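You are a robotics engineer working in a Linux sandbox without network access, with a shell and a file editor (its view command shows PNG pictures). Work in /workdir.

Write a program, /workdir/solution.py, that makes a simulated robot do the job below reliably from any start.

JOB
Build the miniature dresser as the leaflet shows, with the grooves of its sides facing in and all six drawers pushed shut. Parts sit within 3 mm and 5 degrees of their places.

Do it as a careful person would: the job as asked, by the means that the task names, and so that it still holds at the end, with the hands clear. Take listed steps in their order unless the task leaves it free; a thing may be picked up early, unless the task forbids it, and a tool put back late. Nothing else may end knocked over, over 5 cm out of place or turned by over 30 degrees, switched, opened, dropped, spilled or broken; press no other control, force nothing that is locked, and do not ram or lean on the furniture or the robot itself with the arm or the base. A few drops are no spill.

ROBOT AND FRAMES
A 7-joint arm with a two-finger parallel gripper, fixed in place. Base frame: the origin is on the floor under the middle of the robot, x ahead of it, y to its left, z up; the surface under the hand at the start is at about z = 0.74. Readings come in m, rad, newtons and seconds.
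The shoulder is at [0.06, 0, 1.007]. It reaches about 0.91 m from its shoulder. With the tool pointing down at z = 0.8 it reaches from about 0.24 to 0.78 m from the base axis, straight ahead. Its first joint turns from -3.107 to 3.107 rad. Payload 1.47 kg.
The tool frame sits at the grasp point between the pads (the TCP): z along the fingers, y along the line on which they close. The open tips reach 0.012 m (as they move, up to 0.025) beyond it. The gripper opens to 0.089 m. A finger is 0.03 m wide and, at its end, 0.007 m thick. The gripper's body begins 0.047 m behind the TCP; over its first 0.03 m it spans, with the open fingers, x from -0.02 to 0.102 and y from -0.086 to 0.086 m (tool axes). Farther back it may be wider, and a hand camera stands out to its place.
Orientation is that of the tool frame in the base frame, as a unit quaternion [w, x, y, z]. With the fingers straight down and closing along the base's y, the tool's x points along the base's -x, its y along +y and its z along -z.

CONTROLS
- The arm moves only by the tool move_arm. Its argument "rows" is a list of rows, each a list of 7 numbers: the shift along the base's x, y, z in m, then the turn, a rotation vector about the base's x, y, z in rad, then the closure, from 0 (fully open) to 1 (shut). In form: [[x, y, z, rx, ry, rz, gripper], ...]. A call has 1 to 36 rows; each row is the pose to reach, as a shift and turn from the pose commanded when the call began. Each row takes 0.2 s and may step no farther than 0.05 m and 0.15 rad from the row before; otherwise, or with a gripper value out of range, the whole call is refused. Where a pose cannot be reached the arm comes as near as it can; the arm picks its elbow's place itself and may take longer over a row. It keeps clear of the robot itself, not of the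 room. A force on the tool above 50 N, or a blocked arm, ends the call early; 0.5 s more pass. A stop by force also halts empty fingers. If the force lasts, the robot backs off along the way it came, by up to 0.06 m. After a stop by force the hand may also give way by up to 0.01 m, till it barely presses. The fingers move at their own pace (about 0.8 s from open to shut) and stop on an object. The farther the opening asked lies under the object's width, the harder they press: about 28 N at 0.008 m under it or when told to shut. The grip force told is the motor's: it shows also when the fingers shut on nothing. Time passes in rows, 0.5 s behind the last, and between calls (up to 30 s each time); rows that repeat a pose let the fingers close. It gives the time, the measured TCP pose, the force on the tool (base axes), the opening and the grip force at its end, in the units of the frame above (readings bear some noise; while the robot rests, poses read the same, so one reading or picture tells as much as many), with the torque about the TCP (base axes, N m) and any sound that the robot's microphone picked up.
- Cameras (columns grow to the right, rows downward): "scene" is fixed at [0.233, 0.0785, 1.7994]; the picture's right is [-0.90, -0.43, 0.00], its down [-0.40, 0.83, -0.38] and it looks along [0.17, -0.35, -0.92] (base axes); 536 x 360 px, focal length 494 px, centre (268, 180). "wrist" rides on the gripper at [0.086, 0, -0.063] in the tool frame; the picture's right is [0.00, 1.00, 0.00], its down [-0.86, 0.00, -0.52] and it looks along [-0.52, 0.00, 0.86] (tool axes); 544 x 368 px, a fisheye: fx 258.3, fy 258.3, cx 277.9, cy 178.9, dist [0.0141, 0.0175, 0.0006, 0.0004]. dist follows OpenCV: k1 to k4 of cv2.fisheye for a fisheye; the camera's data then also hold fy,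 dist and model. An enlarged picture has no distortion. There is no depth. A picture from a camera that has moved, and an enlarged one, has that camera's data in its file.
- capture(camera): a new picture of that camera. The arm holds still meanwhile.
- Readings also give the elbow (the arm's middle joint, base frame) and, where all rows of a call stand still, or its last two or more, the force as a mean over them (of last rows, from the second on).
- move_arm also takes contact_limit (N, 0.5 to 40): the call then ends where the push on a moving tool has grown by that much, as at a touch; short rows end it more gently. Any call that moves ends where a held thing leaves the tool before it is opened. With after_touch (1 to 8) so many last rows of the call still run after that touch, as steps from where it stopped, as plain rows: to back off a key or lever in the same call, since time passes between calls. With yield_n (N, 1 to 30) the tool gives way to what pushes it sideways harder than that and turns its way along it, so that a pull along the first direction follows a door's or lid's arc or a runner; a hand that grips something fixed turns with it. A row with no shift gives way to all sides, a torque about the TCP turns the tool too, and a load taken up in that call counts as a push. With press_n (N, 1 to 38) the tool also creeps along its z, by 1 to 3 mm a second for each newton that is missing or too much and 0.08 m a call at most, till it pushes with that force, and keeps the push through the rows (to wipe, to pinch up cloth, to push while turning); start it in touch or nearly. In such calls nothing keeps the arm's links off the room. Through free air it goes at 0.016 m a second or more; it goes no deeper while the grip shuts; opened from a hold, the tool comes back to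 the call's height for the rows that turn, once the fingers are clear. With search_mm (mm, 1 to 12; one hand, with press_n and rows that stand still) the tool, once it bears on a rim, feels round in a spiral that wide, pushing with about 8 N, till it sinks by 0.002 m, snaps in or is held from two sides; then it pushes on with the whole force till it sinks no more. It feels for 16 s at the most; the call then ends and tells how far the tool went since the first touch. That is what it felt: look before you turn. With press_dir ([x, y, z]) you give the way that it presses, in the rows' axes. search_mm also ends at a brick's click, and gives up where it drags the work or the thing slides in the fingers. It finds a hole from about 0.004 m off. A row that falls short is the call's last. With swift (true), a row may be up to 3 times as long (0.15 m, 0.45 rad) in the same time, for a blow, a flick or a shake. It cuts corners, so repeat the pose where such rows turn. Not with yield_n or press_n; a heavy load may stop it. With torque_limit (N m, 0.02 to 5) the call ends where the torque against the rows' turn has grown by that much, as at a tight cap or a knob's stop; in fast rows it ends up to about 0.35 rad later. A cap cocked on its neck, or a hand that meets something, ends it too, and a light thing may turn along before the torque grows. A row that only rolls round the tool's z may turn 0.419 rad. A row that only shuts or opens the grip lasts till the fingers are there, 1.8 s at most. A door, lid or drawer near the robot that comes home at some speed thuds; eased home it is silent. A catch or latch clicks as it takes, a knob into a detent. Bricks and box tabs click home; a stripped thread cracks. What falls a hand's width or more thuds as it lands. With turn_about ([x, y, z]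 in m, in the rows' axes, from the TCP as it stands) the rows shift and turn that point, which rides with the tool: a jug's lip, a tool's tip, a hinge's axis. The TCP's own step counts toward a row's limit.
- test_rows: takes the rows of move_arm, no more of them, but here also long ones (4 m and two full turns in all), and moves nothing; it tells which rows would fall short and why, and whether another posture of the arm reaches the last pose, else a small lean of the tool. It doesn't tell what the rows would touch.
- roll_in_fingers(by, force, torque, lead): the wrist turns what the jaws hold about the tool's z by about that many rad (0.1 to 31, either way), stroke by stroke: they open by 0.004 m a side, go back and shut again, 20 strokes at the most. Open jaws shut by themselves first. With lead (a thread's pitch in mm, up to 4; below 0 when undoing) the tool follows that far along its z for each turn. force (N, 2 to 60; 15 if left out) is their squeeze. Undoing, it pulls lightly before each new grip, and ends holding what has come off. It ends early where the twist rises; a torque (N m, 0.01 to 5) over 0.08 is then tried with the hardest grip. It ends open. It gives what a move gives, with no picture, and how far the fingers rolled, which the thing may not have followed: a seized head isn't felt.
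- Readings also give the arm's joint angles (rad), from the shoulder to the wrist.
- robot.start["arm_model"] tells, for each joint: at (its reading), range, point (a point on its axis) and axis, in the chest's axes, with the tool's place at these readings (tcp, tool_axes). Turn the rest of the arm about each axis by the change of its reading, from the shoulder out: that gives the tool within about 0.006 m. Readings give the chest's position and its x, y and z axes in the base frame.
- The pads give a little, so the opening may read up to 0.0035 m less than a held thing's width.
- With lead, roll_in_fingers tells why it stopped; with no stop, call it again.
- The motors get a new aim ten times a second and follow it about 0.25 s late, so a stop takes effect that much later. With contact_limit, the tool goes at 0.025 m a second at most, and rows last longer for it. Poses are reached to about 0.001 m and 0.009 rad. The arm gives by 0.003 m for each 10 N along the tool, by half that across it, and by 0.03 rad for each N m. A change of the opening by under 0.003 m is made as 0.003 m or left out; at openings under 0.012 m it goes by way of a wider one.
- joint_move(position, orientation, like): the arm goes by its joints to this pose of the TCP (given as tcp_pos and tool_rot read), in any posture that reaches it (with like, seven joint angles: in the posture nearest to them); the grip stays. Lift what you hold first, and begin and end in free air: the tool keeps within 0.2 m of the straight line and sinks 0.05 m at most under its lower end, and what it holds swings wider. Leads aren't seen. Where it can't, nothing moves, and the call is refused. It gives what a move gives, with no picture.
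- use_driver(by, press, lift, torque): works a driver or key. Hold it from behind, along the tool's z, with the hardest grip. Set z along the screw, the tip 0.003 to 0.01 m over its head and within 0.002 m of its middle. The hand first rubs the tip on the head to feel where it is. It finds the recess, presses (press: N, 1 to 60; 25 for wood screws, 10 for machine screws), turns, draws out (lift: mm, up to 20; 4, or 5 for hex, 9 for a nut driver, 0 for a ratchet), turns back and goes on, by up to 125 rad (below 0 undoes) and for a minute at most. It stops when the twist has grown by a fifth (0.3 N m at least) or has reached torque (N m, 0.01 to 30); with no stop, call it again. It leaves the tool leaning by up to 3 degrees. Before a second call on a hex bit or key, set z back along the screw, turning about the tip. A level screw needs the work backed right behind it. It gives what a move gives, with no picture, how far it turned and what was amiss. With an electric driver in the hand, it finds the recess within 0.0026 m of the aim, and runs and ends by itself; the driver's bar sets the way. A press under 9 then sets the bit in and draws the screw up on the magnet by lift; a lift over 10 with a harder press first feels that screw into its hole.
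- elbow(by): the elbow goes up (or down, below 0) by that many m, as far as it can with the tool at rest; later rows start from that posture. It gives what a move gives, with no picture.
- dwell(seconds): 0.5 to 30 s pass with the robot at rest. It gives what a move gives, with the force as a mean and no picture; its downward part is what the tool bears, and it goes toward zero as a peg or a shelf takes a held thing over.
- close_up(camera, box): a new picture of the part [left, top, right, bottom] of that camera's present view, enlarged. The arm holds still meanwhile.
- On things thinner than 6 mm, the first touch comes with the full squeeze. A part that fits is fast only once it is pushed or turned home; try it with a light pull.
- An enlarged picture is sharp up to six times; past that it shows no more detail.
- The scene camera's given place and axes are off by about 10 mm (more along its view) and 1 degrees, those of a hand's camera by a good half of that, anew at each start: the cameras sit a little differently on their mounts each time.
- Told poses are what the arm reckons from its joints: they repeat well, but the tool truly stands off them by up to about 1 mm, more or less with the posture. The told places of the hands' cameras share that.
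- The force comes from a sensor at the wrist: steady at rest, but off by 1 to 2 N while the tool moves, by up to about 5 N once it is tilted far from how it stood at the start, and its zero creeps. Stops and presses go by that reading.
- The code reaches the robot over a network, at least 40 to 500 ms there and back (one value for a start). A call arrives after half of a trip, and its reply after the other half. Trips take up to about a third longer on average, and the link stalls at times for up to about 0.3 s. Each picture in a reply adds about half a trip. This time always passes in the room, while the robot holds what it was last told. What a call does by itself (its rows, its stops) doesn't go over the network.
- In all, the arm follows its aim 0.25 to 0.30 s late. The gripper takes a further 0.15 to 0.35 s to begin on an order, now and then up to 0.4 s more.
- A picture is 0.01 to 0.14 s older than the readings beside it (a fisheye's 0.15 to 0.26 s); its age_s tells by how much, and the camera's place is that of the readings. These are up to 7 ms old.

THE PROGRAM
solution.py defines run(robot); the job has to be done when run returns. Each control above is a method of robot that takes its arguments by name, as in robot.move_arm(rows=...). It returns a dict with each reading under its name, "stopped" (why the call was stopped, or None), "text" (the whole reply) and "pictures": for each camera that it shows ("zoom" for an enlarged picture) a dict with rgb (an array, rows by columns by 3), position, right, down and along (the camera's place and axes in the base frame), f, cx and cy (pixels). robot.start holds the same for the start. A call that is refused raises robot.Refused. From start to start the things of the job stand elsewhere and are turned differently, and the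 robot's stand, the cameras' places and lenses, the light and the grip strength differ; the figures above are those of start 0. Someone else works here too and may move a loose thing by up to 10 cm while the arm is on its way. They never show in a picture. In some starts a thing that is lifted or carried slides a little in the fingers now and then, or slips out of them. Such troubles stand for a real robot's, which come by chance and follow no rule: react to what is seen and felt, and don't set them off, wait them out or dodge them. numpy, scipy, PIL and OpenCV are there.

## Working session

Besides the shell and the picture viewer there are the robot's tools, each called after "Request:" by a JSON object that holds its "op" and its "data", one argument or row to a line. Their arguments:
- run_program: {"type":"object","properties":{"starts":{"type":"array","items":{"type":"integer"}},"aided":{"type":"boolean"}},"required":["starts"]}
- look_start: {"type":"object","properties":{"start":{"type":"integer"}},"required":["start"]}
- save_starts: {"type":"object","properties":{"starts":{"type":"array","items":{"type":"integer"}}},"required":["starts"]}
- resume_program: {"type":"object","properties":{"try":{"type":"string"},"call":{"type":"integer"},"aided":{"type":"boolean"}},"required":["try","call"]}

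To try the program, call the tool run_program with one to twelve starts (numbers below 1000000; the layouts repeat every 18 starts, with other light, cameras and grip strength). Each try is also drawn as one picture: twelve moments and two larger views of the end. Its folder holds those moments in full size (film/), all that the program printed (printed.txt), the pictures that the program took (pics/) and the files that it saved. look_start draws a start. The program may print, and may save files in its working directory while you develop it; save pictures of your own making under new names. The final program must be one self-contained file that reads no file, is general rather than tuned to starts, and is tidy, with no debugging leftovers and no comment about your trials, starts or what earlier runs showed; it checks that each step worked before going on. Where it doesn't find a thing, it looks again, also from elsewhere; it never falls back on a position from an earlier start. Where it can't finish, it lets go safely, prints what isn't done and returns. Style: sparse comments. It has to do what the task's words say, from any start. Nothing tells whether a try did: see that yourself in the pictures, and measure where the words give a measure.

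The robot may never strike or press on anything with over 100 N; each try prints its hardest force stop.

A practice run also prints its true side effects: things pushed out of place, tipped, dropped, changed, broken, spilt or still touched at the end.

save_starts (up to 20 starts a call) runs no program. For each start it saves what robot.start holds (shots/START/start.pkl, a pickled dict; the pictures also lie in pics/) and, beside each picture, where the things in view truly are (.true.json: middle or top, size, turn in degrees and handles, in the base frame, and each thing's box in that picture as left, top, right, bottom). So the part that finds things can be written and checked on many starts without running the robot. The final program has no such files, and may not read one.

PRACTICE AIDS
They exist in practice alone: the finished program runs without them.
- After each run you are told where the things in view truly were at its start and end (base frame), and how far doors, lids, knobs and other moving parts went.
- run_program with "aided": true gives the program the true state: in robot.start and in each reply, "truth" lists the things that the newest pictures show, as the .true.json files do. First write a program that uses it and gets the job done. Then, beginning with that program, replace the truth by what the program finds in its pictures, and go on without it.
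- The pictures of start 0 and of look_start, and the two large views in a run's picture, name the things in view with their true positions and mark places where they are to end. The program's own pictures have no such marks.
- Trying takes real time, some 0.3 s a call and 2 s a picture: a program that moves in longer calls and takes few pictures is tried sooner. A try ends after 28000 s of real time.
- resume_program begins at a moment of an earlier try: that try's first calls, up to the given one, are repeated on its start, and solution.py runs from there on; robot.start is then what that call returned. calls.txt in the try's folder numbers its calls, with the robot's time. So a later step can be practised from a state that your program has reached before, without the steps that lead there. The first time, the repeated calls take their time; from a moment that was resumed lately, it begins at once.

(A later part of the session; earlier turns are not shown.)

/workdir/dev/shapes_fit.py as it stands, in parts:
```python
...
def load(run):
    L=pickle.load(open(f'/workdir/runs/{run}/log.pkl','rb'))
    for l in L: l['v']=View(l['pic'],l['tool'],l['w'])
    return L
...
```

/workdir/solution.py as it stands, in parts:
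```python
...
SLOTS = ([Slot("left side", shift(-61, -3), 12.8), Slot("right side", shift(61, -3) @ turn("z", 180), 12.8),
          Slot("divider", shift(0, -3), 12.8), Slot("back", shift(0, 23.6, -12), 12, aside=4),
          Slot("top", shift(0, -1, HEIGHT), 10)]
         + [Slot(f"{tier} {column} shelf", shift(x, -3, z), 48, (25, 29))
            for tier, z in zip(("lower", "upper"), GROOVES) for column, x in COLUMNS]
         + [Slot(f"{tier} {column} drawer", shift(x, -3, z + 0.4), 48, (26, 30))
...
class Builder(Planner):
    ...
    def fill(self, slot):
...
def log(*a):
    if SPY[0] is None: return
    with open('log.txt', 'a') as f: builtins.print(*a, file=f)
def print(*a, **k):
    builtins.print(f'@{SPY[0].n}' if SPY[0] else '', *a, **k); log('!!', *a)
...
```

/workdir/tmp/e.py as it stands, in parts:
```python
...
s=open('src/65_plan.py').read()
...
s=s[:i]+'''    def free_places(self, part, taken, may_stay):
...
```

```bash
cd /workdir; cat src/70_job.py
```

```text
# ---------------------------------------------------------------- the job

class Builder(Planner):
    """Takes the parts and fits them. `place` is the dresser's pose as the last picture had it, which cancels the
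    errors of the arm and the camera."""

    def __init__(self, robot):
        super().__init__(robot)
        self.pick, self.lost, self.place, self.done = None, None, self.site, set()

    # ------------------------------------------------------------ taking and setting down

    def sight(self, part):
        """Measures a loose part from close by. False if it lies otherwise than was thought."""
        view, was, kind = self.arm.look_at(part.corners, 11), part.pose, part.kind
        if kind.thin and abs(was[2, 2]) > 0.8:
            fit = self.study(part, view, frame(was[:3, :3], part.centre), (1.5, 3, 0.6, 4, 0.3, 3))
        else:
            fit = self.measure(part, [view], (3, 3, 1.5, 2, 2, 3))
        part.pose = fit.pose
        if fit.support < (0.45 if self.likeness(part, [view]) > 0.25 else 0.65):
            part.pose = was
            raise Trouble(f"the {kind.name} isn't where it was")
        if kind.name in ("side", "drawer") and not self.identify(part, [view], 8):
            return False
        part.pose = fit.pose
        return np.abs(part.corners - apply(was, kind.bulk.corners)).max() < 6 * MM

    def take(self, pick):
        """Picks a part up. False if it has to be planned anew."""
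        self.pick, pick.part.pose = pick, pick.pose
        self.travel(pick.tool @ shift(z=-STANDOFF), pick.joints)
        self.arm.grip(pick.grasp.width + 2 * pick.room)
        if not self.sight(pick.part):
            return False
        part = pick.part
        if part.kind.name in RACKED and abs(part.pose[2, 2]) > 0.99 and part.corners[:, 2].min() < self.board + 3 * MM:
            self.stands.append(Part(part.kind, part.pose))
        pick.aim(part.pose)
        self.grab(pick, *pick.legs())
        return True

    def grab(self, pick, *legs):
        """Goes in along these legs, grips and lifts."""
        arm, start = self.arm, self.arm.aim
        if arm.move(*legs, touch=6):
            arm.grip(max(0.0, pick.grasp.width - 9))
            if self.gripping():
                self.held = pick.part
                self.hold = pick.hold = inv(arm.pose) @ legs[-1][0] @ inv(pick.grasp.pose)
                arm.go(shift(z=25) @ arm.aim, 5)
                self.check_hold(10)
                return
            arm.grip(pick.grasp.width + 2 * pick.room)
        arm.go(start, 8)
        raise Trouble(f"the fingers didn't get hold of the {pick.part.kind.name}")

    def scoop(self, slot, pick):
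        """Lays a flat rail over the top's front edge, then tilts it up with one finger and takes it by its faces."""
        part, lift = pick.part, shift(z=-6.5)
        self.set_down(self.site @ LEDGE)
        pick = self.pick = self.choose([Pick(part, self.site @ SCOOPED, grasp, 6, 0) for grasp in SLANTED],
                                       lambda p: self.way_in(slot, part, p.grasp, 0))
        if not pick:
            raise Trouble("it can't be reached from below")
        self.arm.grip(pick.grasp.width + 2 * pick.room)
        self.travel(lift @ pick.tool @ shift(z=-STANDOFF), pick.joints)
        if not self.locate(self.arm.look_at(part.corners, 40), slot):
            raise Trouble("the dresser isn't where it was")
        pick.aim(self.place @ SCOOPED)
        self.grab(pick, (lift @ pick.tool @ shift(z=-30), 8), (lift @ pick.tool, 3), (pick.tool, 2))

    def gripping(self):
        return abs(self.arm.opening - self.pick.grasp.width) < 2.4

    def in_hand(self, view, sigma):
        """Fits the held part. A pose that would leave nothing of it between the pads counts for nothing."""
        fit = self.study(self.held, view, view.tool @ shift(z=12), sigma)
        x, _, z = apply(inv(view.tool) @ fit.pose, self.held.kind.shape.skin).T / MM
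        if not np.any((np.abs(x) < 17) & (z < tip(view.opening) + 1.5)):
            fit.support = fit.evidence = 0.0
        return fit

    def lowered(self, hold, way):
        """A hold after a slide of this many mm down between the pads."""
        return shift(*(-way * self.arm.pose[2, :3] * [1, 0, 1])) @ hold

    def slid(self, view, hold):
        """The best fit for a held part that has slid from this hold."""
        part, fits = self.held, []
        for way in (7, 14, 21, 28):
            part.pose = view.tool @ self.lowered(hold, way)
            part.pose = self.in_hand(view, (4, 1, 3, 1, 0.5 if part.kind.thin else 3, 1)).pose
            fits.append(self.in_hand(view, (1, 1, 1, 1, 0.5, 1)))
        return max(fits, key=lambda f: f.evidence)

    def measure_hold(self, margin, hanging=True):
        """Measures how the held part sits in the fingers. Gives the picture if that shows it."""
        part, kind, pick = self.held, self.held.kind, self.pick
        view = self.arm.look_at(apply(self.arm.pose @ self.hold, kind.shape.corners), margin)
        # An edge-on view tells little, so each such fit starts from the hold as it was taken, lest errors add up.
        hold = pick.hold if kind.thin else self.hold
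        part.pose = view.tool @ hold
        doubts = [(1, 1, 2, 1, 0.8, 1), (0.7, 0.08, (3, 1, 4, 1, 2, 1))] if kind.thin else [
            (0.8, 0.4, 0.7, 0.4, 0.6, 0.6), (0.85, 0.03, (2, 0.4, 2, 0.6, 3, 1)), (0.58, 0.08, (7, 0.5, 7, 1, 10, 1.5))]
        fit = widen(lambda sigma: self.in_hand(view, sigma), *doubts)
        if hanging and fit.support < 0.6:
            other = self.slid(view, hold)
            if other.support > fit.support + (0.04 if kind.thin else 0.1) and other.evidence > fit.evidence + 2:
                fit, pick.hold, pick.slid = other, inv(view.tool) @ other.pose, True
        if fit.support > 0.35:
            self.hold = inv(view.tool) @ fit.pose
        part.pose = view.tool @ self.hold
        return view if fit.support > 0.35 else None

    def check_hold(self, margin, hanging=True):
        """Makes sure of the held part. A thin one that has slid can't be measured well enough, and is taken anew."""
        view, kind = self.measure_hold(margin, hanging), self.held.kind
        if not view or not self.gripping():
            raise Trouble(f"the {kind.name} isn't seen in the fingers")
        if kind.thin and self.pick.slid:
            raise Trouble(f"the {kind.name} has slid in the fingers")
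        return view

    def let_go(self, way=None):
        """Opens the fingers and draws back, along the tool or by this shift."""
        arm, part, self.held = self.arm, self.held, None
        part.pose = arm.pose @ self.hold
        arm.grip(self.pick.grasp.width + 8)
        arm.go(arm.aim @ shift(z=-STANDOFF) if way is None else way @ arm.aim, 8)

    def set_down(self, pose, seed=None, doubt=0, nudges=(0,)):
        """Lowers the held part to this pose, or by `doubt` mm more, until it touches. Where it touches early, as on
        the top of a rack, it is tried farther across by each of the nudges (mm)."""
        arm, tool = self.arm, pose @ inv(self.hold)
        if np.any(np.greater(gap(arm.pose, tool), (27, 5))):
            way = self.strain([shift(z=25) @ tool, tool])
            if not way and seed is None:
                raise Trouble("the place is out of reach")
            self.travel(shift(z=25) @ tool, way.joints if way else seed)
            self.measure_hold(10)
            tool = pose @ inv(self.hold)
        heights, shape = np.minimum((16, 5), (arm.pose - tool)[2, 3] / MM), self.held.kind.shape
        for nudge in nudges:
            aside = shift(*(nudge * pose[:3, np.argmin(shape.high - shape.low)])) @ tool
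            if nudge:
                arm.go(shift(z=4) @ arm.aim, 2)
            arm.move(*((shift(z=z) @ aside, 4) for z in heights), (shift(z=-1.5 - doubt) @ aside, 1), touch=4)
            if (arm.pose - tool)[2, 3] < 7 * MM:
                break
        self.let_go()

    def put_back(self):
        """Returns the held part to its rack, or to where it lay. One that isn't seen may hang lower than it did."""
        pick = self.pick
        if not self.measure_hold(10) and not pick.slid:
            self.hold = self.lowered(pick.hold, 25)
        if pick.rack:
            self.set_down(*pick.rack, doubt=30, nudges=(0, 2, -2, 4, -4))
        else:
            self.set_down(pick.pose, pick.joints, doubt=30)

    def make_room(self, slot):
        """Moves a part to a free place, to take it better or to get it out of the way."""
        wanted = [p for p in self.loose if p.kind is slot.kind]
        centres = [p.centre for p in wanted] + [(self.site @ slot.approach)[:3, 3]]
        blockers = self.blockers(slot, slot.kind.grasps[0])

        def rank(part):
            return 0.05 * part.moves - (part in blockers) + min(norm(part.centre - c) for c in centres)

        movable = [p for p in self.loose if p in wanted + blockers or p.kind.name == "drawer"]
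        for part in sorted((p for p in movable if wanted and p.kind.name != "back" and rank(p) < 0.2), key=rank):
            if found := self.plan_move(slot, part):
                if self.take(found[0]):
                    part.moves += 1
                    self.set_down(found[1])
                return
        raise Trouble(f"no {slot.kind.name} can be brought to its place")

    # ------------------------------------------------------------ fitting

    def locate(self, view, slot):
        """Takes the dresser's pose from a view. False if the view doesn't show it."""
        fit = self.match(view, slot)
        shown = fit.support > (0.36 if gap(fit.pose, self.place)[0] < 2 else 0.47)
        if shown:
            self.place = fit.pose
            self.follow(fit.pose)
        return shown

    def tool_for(self, pose):
        return self.place @ pose @ inv(self.hold)

    def outward(self, slot, distance):
        return shift(*(self.site[:3, :3] @ slot.out * distance))

    def standing(self, slot):
        """How far each corner of the held part stands out from its seat (mm)."""
        corners, pose = slot.kind.shape.corners, inv(self.place) @ self.arm.pose @ self.hold
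        return (apply(pose, corners) - apply(slot.seat, corners)) @ slot.out / MM

    def gauge(self, slot, hanging):
        """Measures the held part and the dresser in one picture. False if it doesn't show the dresser."""
        return self.locate(self.check_hold(20, hanging=hanging), slot)

    def line_up(self, slot):
        for first in (True, False, False, False):
            if not self.gauge(slot, hanging=first) and first:
                raise Trouble("the dresser isn't where it was")
            goal = self.tool_for(slot.at(slot.stroke + 2.5))
            length, angle = gap(self.arm.pose, goal)
            self.arm.move((goal, 3), touch=6)
            early = self.standing(slot).min() - slot.stroke
            if self.arm.stopped and not slot.slides and early > 6:
                self.hold = self.pick.hold = self.lowered(self.hold, early)
                self.pick.slid = True
            elif length < 2.5 and angle < 1.2:
                return

    def feed(self, slot, nudge, *legs):
        self.arm.move(*((self.tool_for(nudge @ slot.at(out)), pace) for out, pace in legs), touch=5)
        self.gauge(slot, hanging=False)
        return self.standing(slot)

    def back_out(self, slot, clear):
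        """Draws the held part straight out, till it is this far (mm) from engaging."""
        self.arm.go(self.outward(slot, max(0.0, slot.stroke + clear - self.standing(slot).min())) @ self.arm.aim, 2.5)

    def push_in(self, slot, stop):
        """Lines the held part up and feeds it in, backing out for another try where it catches."""
        for nudge in slot.nudges:
            self.line_up(slot)
            if slot.slides:
                out = self.feed(slot, nudge, (slot.stroke + 1.5, 1), (slot.stroke - 7, 1))
                if out.mean() < slot.stroke - 3.5:
                    out = self.feed(slot, nudge, (stop, 2))
            else:
                out = self.feed(slot, nudge, (slot.stroke + 1.5, 1), (slot.stroke - 5, 1), (2, 2.5), (-1.5, 1))
            if out.max() < (stop + 9 if slot.slides else 3 if slot.kind.thin else slot.stroke - 5):
                return out.mean()
            self.back_out(slot, 4)
        raise Trouble("it doesn't go in")

    def shut(self, slot, out):
        """Pushes a shelf or drawer home with the fingertips, one each side of the knob."""
        arm, opening = self.arm, 22
        # The higher a drawer lies, the farther the back leans away behind it until `snug` has been at it.
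        height, overlap, end = (9, 0, -0.028 * slot.seat[2, 3] / MM) if slot.kind.name == "drawer" else (-1, 3, 0.3)
        for lean in (18, 15, 24):
            tips = shift(0, -24, height) @ DOWN @ turn("y", -lean) @ shift(15, 0, overlap - tip(opening))
            ready, near, flush, home = (self.place @ slot.at(d) @ tips for d in (out + 18, out + 3, min(out, 3), end))
            if way := self.strain([ready, home]):
                arm.grip(opening)
                self.travel(ready, way.joints)
                arm.move((near, 5), (flush, 2.5), (home, 1), touch=9)
                arm.go(shift(z=42) @ self.outward(slot, 28) @ arm.aim, 10)
                arm.grip(72)
                return
        raise Trouble("the fingers can't reach it to push it shut")

    def snug(self):
        """Drawers drag their shelves in, which tips the back in its groove. One fingertip draws it upright again."""
        arm, opening, slot = self.arm, 80, SLOTS[3]
        tips = min((shift(0, 25.2, 66) @ turn("x", -11) @ shift(y=-opening / 2) @ turn("z", side) @ DOWN
                    @ shift(z=-tip(opening)) for side in (90, 270)), key=lambda t: gap(arm.aim, self.site @ t)[1])
        behind = shift(y=7) @ tips
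        if way := self.strain([self.site @ behind @ shift(z=-STANDOFF), self.site @ tips]):
            arm.grip(opening)
            self.travel(self.site @ behind @ shift(z=-STANDOFF), way.joints)
            if self.locate(arm.look_at(self.base.corners, 50), slot):
                if arm.move((self.place @ behind, 5), touch=4):
                    arm.move((self.place @ tips, 1), touch=4)
                    arm.go(self.place @ behind, 3)
                arm.go(arm.aim @ shift(z=-STANDOFF), 8)

    def spot(self, part, view):
        """The pose of a fitted part in the dresser's frame, if the view shows it in or before its place."""
        slot, kind, was = part.slot, part.kind, part.pose
        if slot.slides:
            guesses = [(0, kind.front, (0.4, 4, 0.25, 0.3, 0.3, 0.5))]
            guesses += [(out, kind.bulk, (0.6, 5, 0.8, 2, 0.5, 1.5)) for out in (12, 24, 36)]
        else:
            guesses = [(0, kind.bulk, (1, 1.5, 1.5, 1.5, 1, 1)), (slot.stroke / 2, kind.bulk, (3, 3, 5, 3, 3, 2))]
        for out, shape, sigma in guesses:
            part.pose = self.place @ slot.at(out)
            fit = self.measure(part, [view], sigma, shape)
            part.pose = was
            if fit.support > (0.6 if out else 0.48) and (slot.slides or fit.balance > 0.33):
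                return inv(self.place) @ fit.pose
        return None

    def examine(self, part):
        """How far a fitted part stands out of its place (mm), and whether it sits well. Doubt gets a second look."""
        slot, middle, verdicts = part.slot, part.kind.shape.middle, []
        looks = [(), (0, 20, -20), (-35, 35, -60, 60)]
        for sides in looks[1:] if part.kind.thin else looks:
            if sides and not self.visit(self.vantage(part.centre, 230, side, 12) for side in sides):
                continue
            view = self.arm.look_at(apply(self.site @ slot.seat, part.kind.bulk.corners), 22)
            seen = self.spot(part, view) if self.locate(view, slot) else None
            if seen is not None:
                offset, angle = (apply(seen, middle) - apply(slot.seat, middle)) / MM, gap(seen, slot.seat)[1]
                out = offset @ slot.out
                sits = -3.2 < out < 2.3 and norm(offset - out * slot.out) < 2.5 and angle < 4
                part.pose = self.site @ (slot.seat if sits and angle < 0.8 else seen)
                verdicts.append((out, sits))
                if sits or slot.slides or len(verdicts) > 1:
                    break
        if not verdicts:
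            self.lost = part
            raise Trouble("it isn't seen in its place")
        return verdicts[-1]

    def confirm(self, part):
        """Checks a fitted part. One that slides is pushed again if need be; any other is then taken anew."""
        slot = part.slot
        self.done.discard(slot)
        out, sits = self.examine(part)
        for _ in range(2):
            if slot.slides and out > 1.5:
                self.shut(slot, out)
                out, sits = self.examine(part)
        if not sits:
            part.slot = slot if slot.slides else None
            raise Trouble("it doesn't sit in its place")
        self.done.add(slot)

    def install(self, slot):
        part = self.held
        way = self.way_in(slot, part, Grasp(inv(self.hold), self.pick.grasp.width), -3)
        if not way:
            raise Trouble("it can't be fitted as it is held")
        self.place = self.site
        self.travel(self.tool_for(slot.approach), way.joints)
        try:
            out = self.push_in(slot, way.stop)
        except (Trouble, self.robot.Refused):
            self.back_out(slot, 18)
            raise
        part.slot = slot
        self.let_go(self.outward(slot, 38) if slot.slides else None)
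        if slot.slides:
            self.shut(slot, out)
        part.pose = self.site @ slot.seat

    # ------------------------------------------------------------ the steps

    def step(self, slot):
        """Does the next thing that this slot needs."""
        wanted = [p for p in self.loose if p.kind is slot.kind]
        if fitted := [p for p in self.parts if p.slot is slot]:
            self.confirm(fitted[0])
        elif pick := self.plan(slot, wanted):
            if self.take(pick):
                self.install(slot)
        elif pick := slot.name == "rail" and self.plan_flat(wanted):
            if self.take(pick):
                self.scoop(slot, pick)
                self.install(slot)
        elif pick := self.plan_rack(wanted):
            if self.take(pick):
                self.put_back()
        else:
            self.make_room(slot)

    def recover(self, slot):
        """Puts back what is still held, and looks again where things may have changed."""
        pick, centre = self.pick, self.arm.pose[:3, 3]
        if self.held and self.gripping():
            self.failed.append(pick.tool)
            self.put_back()
            centre = pick.part.centre
        elif pick and not self.held:
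            self.failed.append(pick.tool)
        lost, self.held, self.lost, self.pick = self.held or self.lost, None, None, None
        count = len(self.parts) + (not any(p.kind is slot.kind and p.slot in (None, slot) for p in self.parts))
        if lost:
            self.parts.remove(lost)
        self.review(count, centre)
        self.find_dresser(slot)
        if lost and lost.kind is slot.kind and self.lacking(slot.kind) and len(self.parts) < count:
            lost.slot, lost.pose = slot, self.site @ slot.seat
            self.parts.append(lost)

    def fill(self, slot):
        self.pick, self.failed, self.setbacks, troubled = None, [], 0, False
        for _ in range(20):
            try:
                if troubled:
                    self.recover(slot)
                troubled = False
                self.step(slot)
            except (Trouble, self.robot.Refused) as trouble:
                print(f"{slot.name}: {trouble}")
                self.setbacks, troubled = self.setbacks + 1, True
            if slot in self.done or self.setbacks > 6:
                break
        if slot not in self.done:
            raise Trouble(f"the {slot.name} couldn't be fitted")

    def prepare(self):
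        for last in (False, False, True):
            try:
                self.find_base()
                self.calibrate()
                break
            except Trouble:
                if last:
                    raise
        self.review(len(SLOTS))
        self.note_racks()

    def assemble(self):
        """Fills the slots in the leaflet's order, then checks the drawers once more from the front."""
        for slot in SLOTS:
            if slot not in self.done:
                self.fill(slot)
        with contextlib.suppress(Trouble):
            self.snug()
        self.visit(self.vantage(apply(self.site, np.array([0, -27, 45]) * MM), 220, side, 12) for side in (0, 20, -20))
        for slot in SLOTS:
            if slot.kind.name == "drawer":
                self.fill(slot)

    def build(self):
        self.prepare()
        self.assemble()

    def withdraw(self):
        """Sets down what is still held, and takes the hand well clear."""
        if self.held and self.gripping():
            try:
                self.put_back()
            except Trouble:
                if self.held:
                    self.arm.move((shift(z=-350) @ self.arm.aim, 5), touch=4)
                    self.let_go()
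        self.held = None
        self.overlook(self.base.centre, 380)


def run(robot):
    builder = Builder(robot)
    for task in (builder.build, builder.withdraw):
        try:
            task()
        except (Trouble, robot.Refused) as trouble:
            print(f"Stopped: {trouble}.")
    undone = [slot.name for slot in SLOTS if slot not in builder.done]
    print(f"Not done: {', '.join(undone)}." if undone else "The dresser is built and its drawers are shut.")
```

```bash
cd /workdir; cat src/30_vision.py src/35_search.py; cat dev/wrap.py dev/drops.py dev/x_lost.py dev/resume.py dev/load.py dev/brief.sh
```

```text
# ---------------------------------------------------------------- pictures

class View:
    """A picture with its camera's pose in the base frame and, for the wrist camera, the tool's."""

    def __init__(self, picture, tool=None, opening=0.0):
        self.rgb, self.tool, self.opening = picture["rgb"], tool, opening
        self.f, self.centre = picture["f"], np.array([picture["cx"], picture["cy"]]) - 0.5
        self.fisheye = np.array(picture["dist"]) if picture.get("model") == "fisheye" else None
        rot = Rotation.from_matrix(np.c_[picture["right"], picture["down"], picture["along"]]).as_matrix()
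        self.told = self.pose = frame(rot, picture["position"])
        self.size = np.array(self.rgb.shape[1::-1])
        self.smooth = cv2.GaussianBlur(self.rgb.astype(np.float32), (0, 0), 0.7)

    def mounted(self, error):
        """The camera's pose once the error of its mount (tool frame) is allowed for."""
        return self.tool @ error @ inv(self.tool) @ self.told

    def pixels(self, points):
        """Pixels of points given in the camera's frame."""
        if self.fisheye is None:
            return points[:, :2] / points[:, 2:].clip(1e-3) * self.f + self.centre
        r = norm(points[:, :2], axis=1).clip(1e-9)
        t = np.arctan2(r, points[:, 2])
        t = t * (1 + sum(k * t ** (2 * i + 2) for i, k in enumerate(self.fisheye)))
        return points[:, :2] * (t / r)[:, None] * self.f + self.centre

    def project(self, points):
        return self.pixels(apply(inv(self.pose), np.atleast_2d(points)))

    def within(self, pixels, margin=3):
        ok = ((pixels > margin) & (pixels < self.size - 1 - margin)).all(axis=-1)
        if self.fisheye is not None:
            ok &= norm(pixels - self.centre, axis=-1) < 1.05 * self.f
        return ok

    def sample(self, pixels):
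        flat = pixels.reshape(pixels.shape[0], -1, 2).astype(np.float32)
        colours = cv2.remap(self.smooth, flat, None, cv2.INTER_LINEAR, borderMode=cv2.BORDER_REPLICATE)
        return colours.reshape(*pixels.shape[:-1], 3)


class Trace:
    """The visible edge pieces of a shape in one view, with the picture's edges found across each."""

    def __init__(self, view, shape, seen_from, covers, reach):
        self.view, self.reach = view, reach
        eye = inv(seen_from)[:3, 3]
        pixels = view.pixels(apply(seen_from, shape.points))
        step = view.pixels(apply(seen_from, shape.points + MM * shape.along)) - pixels
        scale = norm(step, axis=1)
        stride = np.round(7 / scale.clip(0.3)).clip(1).astype(int)
        index = np.flatnonzero((shape.rank % stride == 0) & (scale > 0.25) & view.within(pixels))
        index = index[~shape.hides(eye, shape.points[index])]
        for other, seen in covers:
            back = inv(seen)
            index = index[~other.hides(back[:3, 3], apply(back @ seen_from, shape.points[index]))]
        self.points, self.pixels = shape.points[index], pixels[index]
        self.group = shape.group[index]
        tangent = step[index] / scale[index, None]
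        self.normal = tangent[:, ::-1] * [-1, 1]
        beyond = np.einsum("nkd,nd->nk", shape.around[index], self.points - eye).argmax(axis=1)
        outline = ~shape.wood[index, beyond]
        self.weight = np.where(outline, 1.0, np.interp(shape.bend[index], (20, 28, 50, 55), (0.02, 0.35, 0.35, 0.6)))
        self.weight *= np.where(shape.wood[index].mean(axis=1) > 0.5, 0.4, 1.0)
        self.weight *= np.minimum(1, (shape.length * scale)[index] / 5)
        apart = self.pixels[:, None] - self.pixels
        in_line = (np.abs((apart * self.normal).sum(axis=2)) < 1.5) & (np.abs(self.normal @ self.normal.T) > 0.97)
        self.weight /= (in_line * (1 - norm(apart, axis=2) / 7).clip(0)).sum(axis=1).clip(1)
        self.pull = self.weight * shape.stress[self.group]
        self.strength = self.place = np.zeros((0, 2 * reach + 1))
        if len(index):
            self.scan(tangent, np.minimum(3.0, 0.5 * (scale * stride)[index]))

    def scan(self, tangent, half):
        offsets = np.arange(-self.reach - 2, self.reach + 3)
        grid = (self.pixels[:, None, None] + offsets[:, None, None] * self.normal[:, None, None]
                + np.linspace(-1, 1, 5)[:, None] * (tangent * half[:, None])[:, None, None])
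        colour = self.view.sample(grid).mean(axis=2)
        slope = norm(colour[:, 2:] - colour[:, :-2], axis=2)
        level = (colour[:, 2:] + colour[:, :-2]).mean(axis=2) / 2
        left, mid, right = slope[:, :-2], slope[:, 1:-1], slope[:, 2:]
        contrast = (mid - 1.5).clip(0) / (level[:, 1:-1] + 25)
        peak = (mid > left) & (mid >= right) & self.view.within(grid[:, 2:-2, 2], 1)
        self.strength = peak * contrast ** 2 / (contrast ** 2 + 0.09 ** 2)
        self.place = offsets[2:-2] + peak * 0.5 * (right - left) / (2 * mid - left - right).clip(1e-6)

    def offsets(self, seen_from):
        return ((self.view.pixels(apply(seen_from, self.points)) - self.pixels) * self.normal).sum(axis=1)


class Fit:
    """Fits parameters to pictures. Each sight is (view, shape, parameters -> pose in the camera, covers)."""

    def __init__(self, sights, sigma, start=None, search=True):
        self.sights, self.sigma = sights, np.asarray(sigma, float)
        self.d = np.zeros(len(self.sigma)) if start is None else np.array(start, float)
        self.support = self.balance = self.evidence = 0.0
        if search and self.trace(None):
            self.search()
            if self.trace(6):
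                self.search(0.25)
        for widths in ((2.5, 1.8, 1.3), (1.3, 1.0, 0.8, 0.8)):
            if self.trace(7):
                for width in widths:
                    self.refine(width)

    def trace(self, reach):
        """Looks across the edges as they now lie, and takes their motion as linear in the parameters."""
        traces, rates = [], []
        nudges = 0.01 * np.diag(self.sigma)
        if not self.sights or reach is None and not self.trace(1):
            return False
        if reach is None:
            reach = int(np.clip(3 * np.percentile(norm(self.rate, axis=1), 90), 6, 90))
        for view, shape, seen_from, covers in self.sights:
            t = Trace(view, shape, seen_from(self.d), covers, reach)
            traces.append(t)
            rates.append(np.transpose([t.offsets(seen_from(self.d + n)) for n in nudges]) * 100)
        self.traces, self.reach, self.rate, self.at = traces, reach, np.vstack(rates), self.d / self.sigma
        self.strength, self.place, self.weight, self.pull, self.group = (
            np.concatenate(column) for column in zip(*((t.strength, t.place, t.weight, t.pull, t.group) for t in traces)))
        self.count = len(self.weight)
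        return self.count >= 8

    def table(self, width):
        """For each edge piece and offset, how well a picture edge bears it out."""
        best = self.strength.copy()
        for k in range(1, int(2.5 * width) + 1):
            fade = np.exp(-0.5 * (k / width) ** 2)
            best[:, k:] = np.maximum(best[:, k:], fade * self.strength[:, :-k])
            best[:, :-k] = np.maximum(best[:, :-k], fade * self.strength[:, k:])
        return np.pad(best * self.pull[:, None], ((0, 0), (1, 1))).astype(np.float32)

    def search(self, size=1.0):
        """Random search that narrows down on several of its best guesses at once."""
        rng = np.random.default_rng(0)
        rows = np.arange(0, self.count, 1 + self.count // 350)
        rate, n = self.rate[rows], len(self.at)
        gain, axes = np.linalg.eigh(rate.T @ rate / len(rows))
        pixels = np.sqrt(gain.clip(1e-9))
        width = max(1.0, min(self.reach / 8, size * pixels.max() / 2.5))
        steps = np.minimum(1.3 * size, self.reach / 2 / pixels)
        seeds, each = self.at[None], 6000
        while True:
            guesses = seeds[:, None] + (rng.normal(size=(len(seeds), each, n)) * steps) @ axes.T
            guesses = np.vstack([seeds, guesses.reshape(-1, n)])
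            cells = np.rint((guesses - self.at) @ rate.T).astype(int).clip(-self.reach - 1, self.reach + 1)
            score = self.table(width)[rows, cells + self.reach + 1].sum(axis=1) / self.pull[rows].sum()
            order = np.argsort(0.004 * (guesses ** 2).sum(axis=1) - score)[:300]
            seeds = guesses[order[:1]]
            for g in guesses[order]:
                if len(seeds) < 10 and norm((seeds - g) @ axes * pixels, axis=1).min() > 1.5 * width:
                    seeds = np.vstack([seeds, g])
            if width < 0.8:
                break
            steps, each, width = np.minimum(0.7 * size, 0.8 * width / pixels), 350, 0.75 * width
        self.d = seeds[0] * self.sigma

    def refine(self, width):
        x = self.d / self.sigma
        miss = self.place - (self.rate @ (x - self.at))[:, None]
        vote = self.strength * np.exp(-0.5 * (miss / width) ** 2)
        best = np.arange(self.count), vote.argmax(axis=1)
        miss, vote = miss[best], vote[best]
        w = vote * self.pull / 2.0 ** 2
        information = self.rate.T @ (self.rate * w[:, None]) + np.eye(len(x))
        self.d = (x + np.linalg.solve(information, self.rate.T @ (w * miss) - x)) * self.sigma
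        self.support = float(vote @ self.weight / self.weight.sum())
        self.evidence = float((np.sqrt(vote) - 0.4) @ self.weight)
        votes, totals = (np.bincount(self.group, w, 3) for w in (vote * self.weight, self.weight))
        self.balance = float(np.exp(np.log((votes + 0.5) / (totals + 3)).mean()))


def widen(fit, sigma, *stages):
    """Fits with narrow doubt, then with that of each stage (below, margin, sigma) if the support is below its mark.

    A wider fit is kept only if it does better by the margin.
    """
    best = fit(sigma)
    for below, margin, wider in stages:
        if best.support < below and (other := fit(wider)).support > best.support + margin:
            best = other
    return best


# ---------------------------------------------------------------- finding things

def resting(shape, rot, lift=0.0):
    """The pose of a shape that rests with this turn on the board, or this far (mm) above it."""
    x, y, _ = apply(rot, shape.middle)
    return frame(pos=(-x, -y, (BOARD + lift) * MM - apply(rot, shape.corners)[:, 2].min())) @ rot


class Template:
    """A resting shape's edges as seen from above, in three groups by their direction."""

    LAYER = 4.5

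    def __init__(self, shape, rot, lift=0.0):
        self.rest = resting(shape, rot, lift)
        eyes = [apply(inv(self.rest), np.array([0.13 * np.cos(a), 0.13 * np.sin(a), 0.33])) for a in np.arange(8) * 0.785]
        index = np.flatnonzero((shape.rank % (6 if shape.radius > 0.05 else 5) == 0) & (shape.bend > 40))
        seen = np.mean([~shape.hides(eye, shape.points[index]) for eye in eyes], axis=0)
        seen *= np.where(shape.wood[index].mean(axis=1) > 0.5, 0.4, 1.0)
        index, seen = index[seen > 0.3], seen[seen > 0.3]
        points, along = apply(self.rest, shape.points[index]) / MM, shape.along[index] @ rot[:3, :3].T
        self.upright = np.abs(along[:, 2]) > 0.8
        layer = (points[:, 2] - BOARD) / self.LAYER
        self.layer = np.rint(np.where(self.upright, 4 * np.rint(layer / 4), layer)).astype(int)
        self.points, self.angle = points[:, :2], np.arctan2(along[:, 1], along[:, 0])
        self.group = np.abs(along).argmax(axis=1)
        totals = np.bincount(self.group, seen, 3)
        self.weight, self.power = seen / totals[self.group], np.sqrt(totals) / np.sqrt(totals).sum()
        self.radius = norm(self.points, axis=1).max()


class Chart:
    """The edges of several views laid onto level planes over an area (mm, in the frame `home`)."""

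    def __init__(self, views, home, area, pitch=2.0):
        self.views, self.home, self.pitch, self.layers = views, home, pitch, {}
        self.xs, self.ys = (np.arange(a, b, pitch) for a, b in area)
        self.tensors = [self.tensor(view) for view in views]

    def tensor(self, view):
        """For each pixel: how surely it lies on an edge, times the edge's direction; and whether it counts."""
        height = view.pose[2, 3] - self.home[2, 3]
        scale = view.f * MM * max(0.5, -view.pose[2, 2]) / height
        light = np.log(view.smooth + 25)
        gx, gy = (cv2.Sobel(light, cv2.CV_32F, *order, scale=0.25) for order in ((1, 0), (0, 1)))
        tensor = np.dstack([(a * b).mean(axis=2) for a, b in ((gx, gx), (gx, gy), (gy, gy))])
        tensor /= tensor[..., :1] + tensor[..., 2:] + 0.07 ** 2
        tensor = cv2.GaussianBlur(tensor, (0, 0), max(0.4, 0.45 * self.pitch * scale))
        valid = view.within(np.dstack(np.meshgrid(*map(np.arange, view.size)))).astype(np.uint8)
        for solid in Hand.at(view.opening).shown.solids if view.tool is not None else ():
            outline = view.project(apply(view.tool, solid.points)).clip(-3000, 3000).astype(np.int32)
            cv2.fillConvexPoly(valid, cv2.convexHull(outline), 0)
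        return np.dstack([tensor, cv2.erode(valid, np.ones((7, 7)))]).astype(np.float32)

    def layer(self, index):
        """Evidence at one height: for level edges (two maps, by twice their angle) and for upright ones."""
        if index not in self.layers:
            x, y = np.meshgrid(self.xs, self.ys)
            points = np.stack([x, y, 0 * x + BOARD + index * Template.LAYER], axis=-1) * MM
            total, count = np.zeros((3, *x.shape), np.float32), 0.1
            for view, tensor in zip(self.views, self.tensors):
                pixels = view.project(apply(self.home, points.reshape(-1, 3))).reshape(*x.shape, 2)
                pixels = pixels.clip(-1e4, 1e4).astype(np.float32)
                a, b, c, valid = np.moveaxis(cv2.remap(tensor, pixels, None, cv2.INTER_LINEAR), -1, 0)
                (uy, vy), (ux, vx) = (np.moveaxis(np.gradient(pixels, axis=k), -1, 0) for k in (0, 1))
                xx, xy, yy = (a * p * r + b * (p * s + q * r) + c * q * s
                              for p, q, r, s in ((ux, vx, ux, vx), (ux, vx, uy, vy), (uy, vy, uy, vy)))
                gain = valid * (a + c) / (xx + yy + 1e-9)
                cos, sin = (yy - xx) * gain, -2 * xy * gain
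                eye = apply(inv(self.home), view.pose[:3, 3]) / MM
                ray = 2 * np.arctan2(y - eye[1], x - eye[0])
                total += [cos, sin, cos * np.cos(ray) + sin * np.sin(ray)]
                count = count + valid
            self.layers[index] = (total / count).astype(np.float32)
        return self.layers[index]

    def find(self, template, count):
        """The best places for a template, as (score, pose)."""
        edge = int(template.radius / self.pitch) + 2
        maps = {k: np.pad(self.layer(k), ((0, 0), (edge, edge), (edge, edge))) for k in set(template.layer)}
        rows, columns = len(self.ys), len(self.xs)
        best, yaws = np.full((rows, columns), -1, np.float32), np.zeros((rows, columns))
        for yaw in np.linspace(0, 2 * np.pi, 4 * int(template.radius / self.pitch + 1), endpoint=False):
            rot = np.array([[np.cos(yaw), -np.sin(yaw)], [np.sin(yaw), np.cos(yaw)]])
            cells = np.rint(template.points @ rot.T / self.pitch).astype(int) + edge
            angle = 2 * (template.angle + yaw)
            gains = np.c_[np.cos(angle), np.sin(angle), 0 * angle]
            gains = np.where(template.upright[:, None], [0, 0, 1], gains) * template.weight[:, None]
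            sums = np.zeros((3, rows, columns), np.float32)
            for (i, j), layer, gain, group in zip(cells, template.layer, gains, template.group):
                for k in np.flatnonzero(np.abs(gain) > 0.1 * np.abs(gain).max()):
                    cv2.scaleAdd(maps[layer][k, j:j + rows, i:i + columns], gain[k], sums[group], sums[group])
            score = np.exp(np.tensordot(template.power.astype(np.float32), np.log(sums.clip(0.01)), 1))
            yaws[score > best] = yaw
            best = np.maximum(best, score)
        found = []
        for _ in range(count):
            j, i = np.unravel_index(best.argmax(), best.shape)
            pose = self.home @ shift(self.xs[i], self.ys[j]) @ turn("z", yaws[j, i] / DEG) @ template.rest
            found.append((float(best[j, i]), pose))
            cv2.circle(best, (int(i), int(j)), int(22 / self.pitch), -1, -1)
        return found




# ---- development only
import time, pickle, os, traceback, builtins
np.set_printoptions(precision=2, suppress=True, linewidth=250)
RESUME = None; LOG = []; SPY = [None]; COUNT = [0]; FITS = {}; MARKS = {}; SAVE = [True]
def log(*a):
    if SPY[0] is None: return
    with open('log.txt', 'a') as f: builtins.print(*a, file=f)
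def print(*a, **k):
    builtins.print(f'@{SPY[0].n}' if SPY[0] else '', *a, **k); log('!!', *a)
class Spy:
    def __init__(self, robot):
        self.r, self.start, self.Refused, self.n, self.truth = robot, robot.start, robot.Refused, 0, robot.start.get('truth')
        self.pics, self.clock = 0, 0
    def __getattr__(self, name):
        f = getattr(self.r, name)
        def call(**k):
            r = f(**k); self.n += 1; self.clock = r.get('clock', self.clock)
            if r.get('truth') is not None and r.get('pictures'): self.truth = r['truth']
            if r.get('pictures'):
                self.pics += 1
                for p in r['pictures'].values(): p['index'] = self.pics
            if 'tcp_pos' in r and (name != 'dwell' or r['stopped']):
                log(f"  [{self.n}] {name} rows={len(k.get('rows', []))} lim={k.get('contact_limit')} t={r['clock']:.1f} p={np.array(r['tcp_pos'])*1000} F={np.array(r['wrist_force'])} w={r['gripper_width']*1000:.1f} q={np.array(r['joint angles'])} {('STOP ' + r['stopped']) if r['stopped'] else ''}")
            if 'tcp_pos' in r:
                extra = [l for l in r['text'].splitlines() if l.split(':')[0] not in r]
                if extra: log('       TEXT', extra)
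            return r
        return call
def overlay(fit, tag):
    ims = {}
    for (view, shape, seen, covers), t in zip(fit.sights, getattr(fit, 'traces', [])):
        im = ims.setdefault(id(view), np.ascontiguousarray(view.rgb[..., ::-1]))
        for p in view.pixels(apply(seen(fit.d), t.points)):
            cv2.circle(im, tuple(np.int32(p * 16)), 14, (0, 255, 0), -1, cv2.LINE_AA, 4)
    for k, im in enumerate(ims.values()):
        cv2.putText(im, f'{tag} {fit.support:.2f}', (4, 530), 0, 0.6, (0, 255, 255), 2)
        cv2.imwrite(f'fit_{COUNT[0]:03d}_{k}.jpg', im, [1, 80])
_fit = Bench.fit
def fit_logged(self, parts, views, pivot, sigma, shape=None):
    f = _fit(self, parts, views, pivot, sigma, shape)
    if not SAVE[0] or SPY[0] is None: return f
    COUNT[0] += 1
    tag = parts[0].kind.name + ('+' if len(parts) > 1 else '') + (' held' if parts[0] is self.held else '')
    log(f"  fit {COUNT[0]} @{SPY[0].n} {tag}: d={f.d[:3]/MM}{f.d[3:6]/DEG} sup={f.support:.2f} bal={f.balance:.2f} ev={f.evidence:.0f} n={f.count}")
    overlay(f, tag)
    FITS[COUNT[0]] = dict(world=world(self), parts=[([self.base] + self.parts).index(p) if p in [self.base] + self.parts else (p.kind.name, p.pose) for p in parts],
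                          views=[(v.index, v.tool, v.opening, v.pose) for v in views], pivot=pivot, sigma=sigma, shape=next((n for n in ('bulk', 'front') if shape is getattr(parts[0].kind, n)), None), d=f.d)
    return f
Bench.fit = fit_logged
def world(b):
    return dict(home=b.home, site=b.site, done=[SLOTS.index(s) for s in b.done], mount=b.arm.mount, hold=b.hold, held=b.parts.index(b.held) if b.held in b.parts else None, hue=b.board_hue, racks=b.racks, stands=[(s.kind.name, s.pose) for s in b.stands], leaflet=b.leaflet.points / MM,
                parts=[(p.kind.name, p.pose, SLOTS.index(p.slot) if p.slot else None) for p in b.parts], closure=b.arm.closure, aim=b.arm.aim)
def restore(b, w):
    b.home, b.arm.mount, b.hold, b.parts, b.board_hue, b.racks = w['home'], w['mount'], w['hold'], [], w['hue'], w['racks'] if 'racks' in w else np.vstack(w['holders'] or [np.zeros((0, 3))])
    b.place = b.base.pose = w.get('site', w['home'])
    b.done = {SLOTS[k] for k in w.get('done', [s for _, _, s in w['parts'] if s is not None])}
    for name, pose, slot in w['parts']:
        b.parts.append(Part(KINDS[name], pose)); b.parts[-1].slot = None if slot is None else SLOTS[slot]
    p = w['leaflet']; b.leaflet = leaflet(p[:, 0].min(), p[:, 0].max(), p[:, 1].min())
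    b.stands = [Part(KINDS[n], p) for n, p in w.get('stands', ())]
    if 'stands' not in w and w.get('first'):
        b.stands = [Part(KINDS[n], p) for n, p, _ in w['first'] if n in RACKED]
        now, b.parts, b.racks = b.parts, [Part(KINDS[n], p) for n, p, _ in w['first']], np.zeros((0, 3)); b.note_racks(); b.parts = now
    b.held = None if w['held'] is None else b.parts[w['held']]
    b.arm.closure, b.arm.aim = w['closure'], w['aim']
_vi = View.__init__
def view_init(self, picture, *a, **k):
    _vi(self, picture, *a, **k); self.index = picture.get('index', 0)
View.__init__ = view_init
def brief(b, p):
    m = inv(b.home) @ p.pose; return f'{p.kind.name}{np.round(apply(m, p.kind.shape.middle) / MM)}{np.round(rotvec(m) / DEG)}'
def traced(cls, name, before=None, after=None, quiet=False):
    f = getattr(cls, name)
    def g(self, *a, **k):
        if SPY[0] is None: return f(self, *a, **k)
        if before: before(self, *a, **k)
        old = SAVE[0]; SAVE[0] = old and not quiet
        try: r = f(self, *a, **k)
        finally: SAVE[0] = old
        if after: after(self, r, *a, **k)
        return r
    setattr(cls, name, g)
def dump(): pickle.dump(dict(fits=FITS, marks=MARKS, reviews=REVIEWS), open('log.pkl', 'wb'))
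REVIEWS = []
def mark(b, slot):
    MARKS[SPY[0].n] = world(b); log(f'== {slot.name} mark {SPY[0].n} t={SPY[0].clock:.0f}')
traced(Builder, 'step', before=mark)
traced(Builder, 'take', before=lambda b, p: log('  take', brief(b, p.part), f'cost {p.cost:.2f} room {p.room} g', np.round(p.grasp.pose[:3, 3] / MM), np.round(p.grasp.pose[:3, 2], 2), p.joints))
traced(Builder, 'make_room', before=lambda b, s: log('!! make room', s.name))
traced(Builder, 'set_down', before=lambda b, p, *a, **k: log('  set down', (inv(b.home) @ p)[:3, 3] / MM))
traced(Builder, 'push_in', after=lambda b, r, s, stop: log(f'  pushed in: out {r:.2f} stop {stop}'))
traced(Builder, 'examine', after=lambda b, r, p: log(f'  EXAMINED {p.slot.name} out {r[0]:.1f} {r[1]} site', (inv(b.home) @ b.site)[:2, 3] / MM, f'{rotvec(inv(b.home) @ b.site)[2] / DEG:.1f}'))
traced(Builder, 'slid', quiet=True, after=lambda b, r, v, h: log(f'  slid? sup {r.support:.2f} ev {r.evidence:.0f}', (apply(inv(v.tool) @ r.pose, b.held.kind.shape.middle) - apply(h, b.held.kind.shape.middle)) / MM))
traced(Builder, 'gauge', after=lambda b, r, s, **k: log(f'  gauge {r} {b.standing(s).min():.1f} {b.standing(s).max():.1f}'))
traced(Builder, 'back_out', before=lambda b, s, c: log('!! back out', s.name, c))
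traced(Bench, 'route', after=lambda b, r, *a: log(f'  route slack {r[0]:.2f} z {(r[1][0][2, 3] - b.home[2, 3]) / MM if r[1] else 0:.0f}'))
traced(Scout, 'judge', quiet=True, after=lambda b, r, p, v: r > 0.38 and log(f'    judge {brief(b, p)} {r:.2f} views {len(b.showing(p, v))} like {b.likeness(p, v):.2f}'))
traced(Scout, 'identify', quiet=True, after=lambda b, r, p, v, *a: log(f'    identify {brief(b, p)} same={r}'))
traced(Scout, 'search', before=lambda b, v, a: REVIEWS.append(dict(world=world(b), area=a)),
       after=lambda b, r, v, a: (REVIEWS[-1].update(views=[(x.index, x.tool, x.opening, x.pose) for x in v], after=world(b)), log('  FOUND', len(b.parts), *(brief(b, p) for p in b.loose))))
traced(Scout, 'get_bearings', after=lambda b, r, v: log('  bearings', b.board_hue, b.leaflet.points.min(axis=0) / MM, b.leaflet.points.max(axis=0) / MM))
traced(Bench, 'calibrate', after=lambda b, f: log('  calib', b.arm.mount[:3, 3] / MM, rotvec(b.arm.mount) / DEG, b.home[:3, 3] / MM, rotvec(b.home) / DEG))
traced(Arm, 'repose', before=lambda a, j: np.abs(j - a.joints).max() > 0.3 and log('   planned', j))
traced(Arm, 'move', after=lambda a, r, *l, **k: r and (gap(a.aim, a.pose)[0] > 1.3 or gap(a.aim, a.pose)[1] > 0.7) and log('   OFF', (a.pose - a.aim)[:3, 3] / MM, gap(a.aim, a.pose)[1]))
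def true_pose(t):
    name = t['name'].split()[-1]; P = frame(pos=t['centre']) @ turn('z', t['yaw'])
    if name == 'back': P = P @ turn('x', 3)
    return Part(KINDS[name], P @ frame(pos=-KINDS[name].bulk.middle))
def from_truth(b, truth):
    for t in truth:
        p = true_pose(t)
        if all(norm(p.centre - q.centre) > 0.02 for q in b.parts): b.parts.append(p)
def base_from_truth(truth):
    for name, off in (('dresser top', (175, 155)), ('gallery rail', (335, 137)), ('dresser divider', (215, 52))):
        for t in truth:
            if t['name'] == name: return frame(pos=(*t['centre'][:2], 0.769)) @ turn('z', t['yaw']) @ shift(*off)
_run = run
def run(robot):
    spy = SPY[0] = Spy(robot)
    if RESUME:
        spy.start = {**spy.start, **spy.dwell(seconds=0.5)}; spy.start['pictures'] = spy.capture(camera='wrist')['pictures']
        Builder.prepare = lambda b: restore(b, pickle.loads(RESUME))
    if 'main' in globals(): Builder.assemble = main
    try: _run(spy)
    except Exception: print(traceback.format_exc()[-700:])
    print('t', spy.clock); dump()
_withdraw = Builder.withdraw
def withdraw(b):
    print('drift', (inv(b.home) @ b.site)[:2, 3] / MM, f'{rotvec(inv(b.home) @ b.site)[2] / DEG:.1f}'); _withdraw(b)
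Builder.withdraw = withdraw

# ---- fault injection (practice only)
DROP = dict(rng=None, slots=None, left=None)
_install, _move = Builder.install, Arm.move
def install(b, slot):
    if DROP['rng'] is None:
        rng = DROP['rng'] = np.random.default_rng(int(abs(b.home[0, 3] * 1e7)) % 100000)
        DROP['slots'] = {SLOTS[k] for k in WHICH(rng)}
    if slot in DROP['slots']:
        DROP['slots'].discard(slot); DROP['left'] = DROP['rng'].uniform(0.05, 0.95); DROP['name'] = slot.name; DROP['b'] = b
    try: return _install(b, slot)
    finally: DROP['left'] = None
def move(a, *legs, touch=None):
    if DROP['left'] is None: return _move(a, *legs, touch=touch)
    share, DROP['left'] = DROP['left'], None
    n = max(1, int(share * len(legs) + 0.5))
    _move(a, *legs[:n], touch=touch)
    was = a.closure; a.grip(a.opening + 14); a.closure = was; _move(a, (a.aim, 1))
    print('DROP', DROP['name'], np.round(apply(inv(DROP['b'].home) @ a.pose @ DROP['b'].hold, DROP['b'].held.kind.shape.middle) / MM))
    a.stopped = 'dropped'
    return False
Builder.install, Arm.move = install, move
def WHICH(rng): return [rng.integers(0, 3), 4, rng.integers(5, 9), *rng.choice(np.arange(9, 15), 2, replace=False), 15]

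def main(b):
    slot = next(s for s in SLOTS if s not in b.done)
    b.arm.aim = b.arm.pose; b.arm.closure = 1 - b.arm.opening / 88.9
    b.lost = next(p for p in b.loose if p.kind is slot.kind); b.pick = None
    b.recover(slot)
    b.fill(slot)
    print('done', [s.name for s in b.done])
import sys,pickle
run,call=sys.argv[1],int(sys.argv[2])
M=pickle.load(open(f'/workdir/runs/{run}/log.pkl','rb'))['marks']; w=M[call]; w['first']=M[min(M)]['parts']
open('/workdir/solution.py','a').write(f'\nRESUME = {pickle.dumps(w)!r}\n')
import sys,pickle,json,time,glob,functools
sys.path.insert(0,'/workdir')
from solution import *
import solution
from PIL import Image
@functools.cache
def files(run):
    fs=[f for f in sorted(glob.glob(f'/workdir/runs/{run}/pics/*.png'),key=lambda f:int(f.split('/')[-1].split('_')[0])) if '/000_' not in f and f.count('.')==1]
    if 'RESUME = b' in open(f'/workdir/runs/{run}/solution.py').read(): fs=fs[next(i for i,f in enumerate(fs) if '_wrist' in f):]
    return fs
def pic(run,index):
    f=files(run)[index-1]; d=json.load(open(f[:-4]+'.json')); d['rgb']=np.array(Image.open(f).convert('RGB')); d['file']=f; return d
def views(run, items):
    vs=[]
    for index,tool,opening,pose in items:
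        p=pic(run,index); v=View(p,tool,opening); v.pose=pose; v.file=p['file']; vs.append(v)
    return vs
def bench(start, cls=None):
    class R: pass
    R.start=pickle.load(open(f'/workdir/shots/{start%18}/start.pkl','rb'))
    return (cls or Builder)(R)
@functools.cache
def logof(run): return pickle.load(open(f'/workdir/runs/{run}/log.pkl','rb'))
def case(run,k):
    F=logof(run)['fits'][k]; b=bench(int(run.split('start')[1])); restore(b,F['world']); vs=views(run,F['views'])
    parts=[([b.base]+b.parts)[p] if isinstance(p,int) else Part(KINDS[p[0]],p[1]) for p in F['parts']]
    return b,parts,vs,F
def draw(fits, view, colours=((0,255,0),(0,0,255),(255,200,0)), gamma=0.7):
    im=(255*(np.ascontiguousarray(view.rgb[...,::-1])/255)**gamma).astype(np.uint8)
    for fit,c in zip(fits,colours):
        for (v,shape,seen,covers),t in zip(fit.sights,getattr(fit,'traces',[])):
            if v is view:
                for p,w in zip(v.pixels(apply(seen(fit.d),t.points)),t.weight):
                    if w>0.05: cv2.circle(im,tuple(np.int32(p*16)),12,c,-1,cv2.LINE_AA,4)
    cv2.putText(im,' '.join(f'{f.support:.2f}' for f in fits),(4,530),0,0.6,(0,255,255),2)
    return im
def sheet(ims,cols,out='tmp/m.png',scale=1.0):
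    ims=list(ims)+[0*ims[0]]*(-len(ims)%cols)
    m=np.vstack([np.hstack(ims[i:i+cols]) for i in range(0,len(ims),cols)]); cv2.imwrite(out,cv2.resize(m,None,fx=scale,fy=scale,interpolation=cv2.INTER_AREA))

def at_mark(run,call=None):
    M=logof(run)['marks']; w=M[call or max(M)]; w['first']=M[min(M)]['parts']; b=bench(int(run.split('start')[1])); restore(b,w); return b
#!/bin/bash
# usage: brief.sh RUN FROM COUNT
sed 's/ q=\[[^]]*\]//; s/ bal=.*//; s/move_arm rows=/mv/; s/lim=None //; s/  */ /g; s/; the commanded.*//; s/ t=[0-9.]* p=/ p=/' /workdir/runs/$1/log.txt | grep -v "judge\|identify\|route\|planned\|joint_move\|OFF\|base+" | cut -c1-${4:-170} | tail -n +${2:-1} | head -${3:-60}
```

```bash
cd /workdir; cat > dev/resume.py <<'EOF'
import sys,pickle
run,call=sys.argv[1],int(sys.argv[2])
M=pickle.load(open(f'/workdir/runs/{run}/log.pkl','rb'))['marks']; w=M[call]
F=pickle.load(open(f'/workdir/runs/{sys.argv[3]}/log.pkl','rb'))['marks'] if len(sys.argv)>3 else M
w['first']=F[min(F)]['parts']
if len(sys.argv)>3: w.pop('stands',None)
open('/workdir/solution.py','a').write(f'\nRESUME = {pickle.dumps(w)!r}\n')
EOF
cat > dev/x_next.py <<'EOF'

def main(b):
    slot = next(s for s in SLOTS if s not in b.done)
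    b.fill(slot)
    print('done', [s.name for s in b.done])
EOF
ls -d runs/04*; grep -n "mark\|!!" runs/042_start115/log.txt | head -20; grep -n "mark\|!!" runs/043_start110/log.txt | head -30; head -5 runs/042_start115/calls.txt; head -3 runs/043_start110/calls.txt; wc -l runs/042_start115/calls.txt runs/043_start110/calls.txt
```

```text
runs/040_start108
runs/040_start109
runs/040_start110
runs/040_start111
runs/040_start112
runs/040_start113
runs/040_start114
runs/040_start115
runs/040_start116
runs/040_start117
runs/041_start110
runs/041_start115
runs/042_start115
runs/043_start110
runs/044_start115
runs/045_start96
runs/046_start96
23:== divider mark 15 t=375
24:!! make room divider
45:== divider mark 31 t=411
52:== divider mark 36 t=420
76:!! back out divider 18
78:!! divider: the divider isn't seen in the fingers
112:== divider mark 78 t=501
139:!! back out divider 18
141:!! divider: the divider isn't seen in the fingers
179:== divider mark 122 t=592
207:!! back out divider 18
209:!! divider: the divider isn't seen in the fingers
244:== divider mark 166 t=681
271:!! back out divider 18
273:!! divider: the divider isn't seen in the fingers
307:== divider mark 210 t=770
334:!! back out divider 18
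336:!! divider: the divider isn't seen in the fingers
371:== divider mark 254 t=858
406:!! back out divider 4
114:== right side mark 91 t=372
115:!! make room right side
134:== right side mark 106 t=400
135:!! make room right side
155:== right side mark 121 t=425
156:!! make room right side
174:== right side mark 136 t=450
175:!! make room right side
176:!! right side: no side can be brought to its place
202:== right side mark 149 t=486
203:!! make room right side
204:!! right side: no side can be brought to its place
224:== right side mark 161 t=521
225:!! make room right side
248:== right side mark 177 t=550
249:!! make room right side
269:== right side mark 193 t=576
270:!! make room right side
285:== right side mark 205 t=597
286:!! make room right side
301:== right side mark 217 t=618
302:!! make room right side
322:== right side mark 232 t=669
323:!! make room right side
324:!! right side: no side can be brought to its place
349:== right side mark 245 t=711
350:!! make room right side
351:!! right side: no side can be brought to its place
369:== right side mark 257 t=750
370:!! make room right side
1 4.3 s move_arm
2 8.0 s joint_move
3 9.4 s dwell
4 9.8 s close_up
5 16.3 s move_arm
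1 4.9 s move_arm
2 6.0 s dwell
3 6.2 s close_up
  498 runs/042_start115/calls.txt
  403 runs/043_start110/calls.txt
  901 total
```

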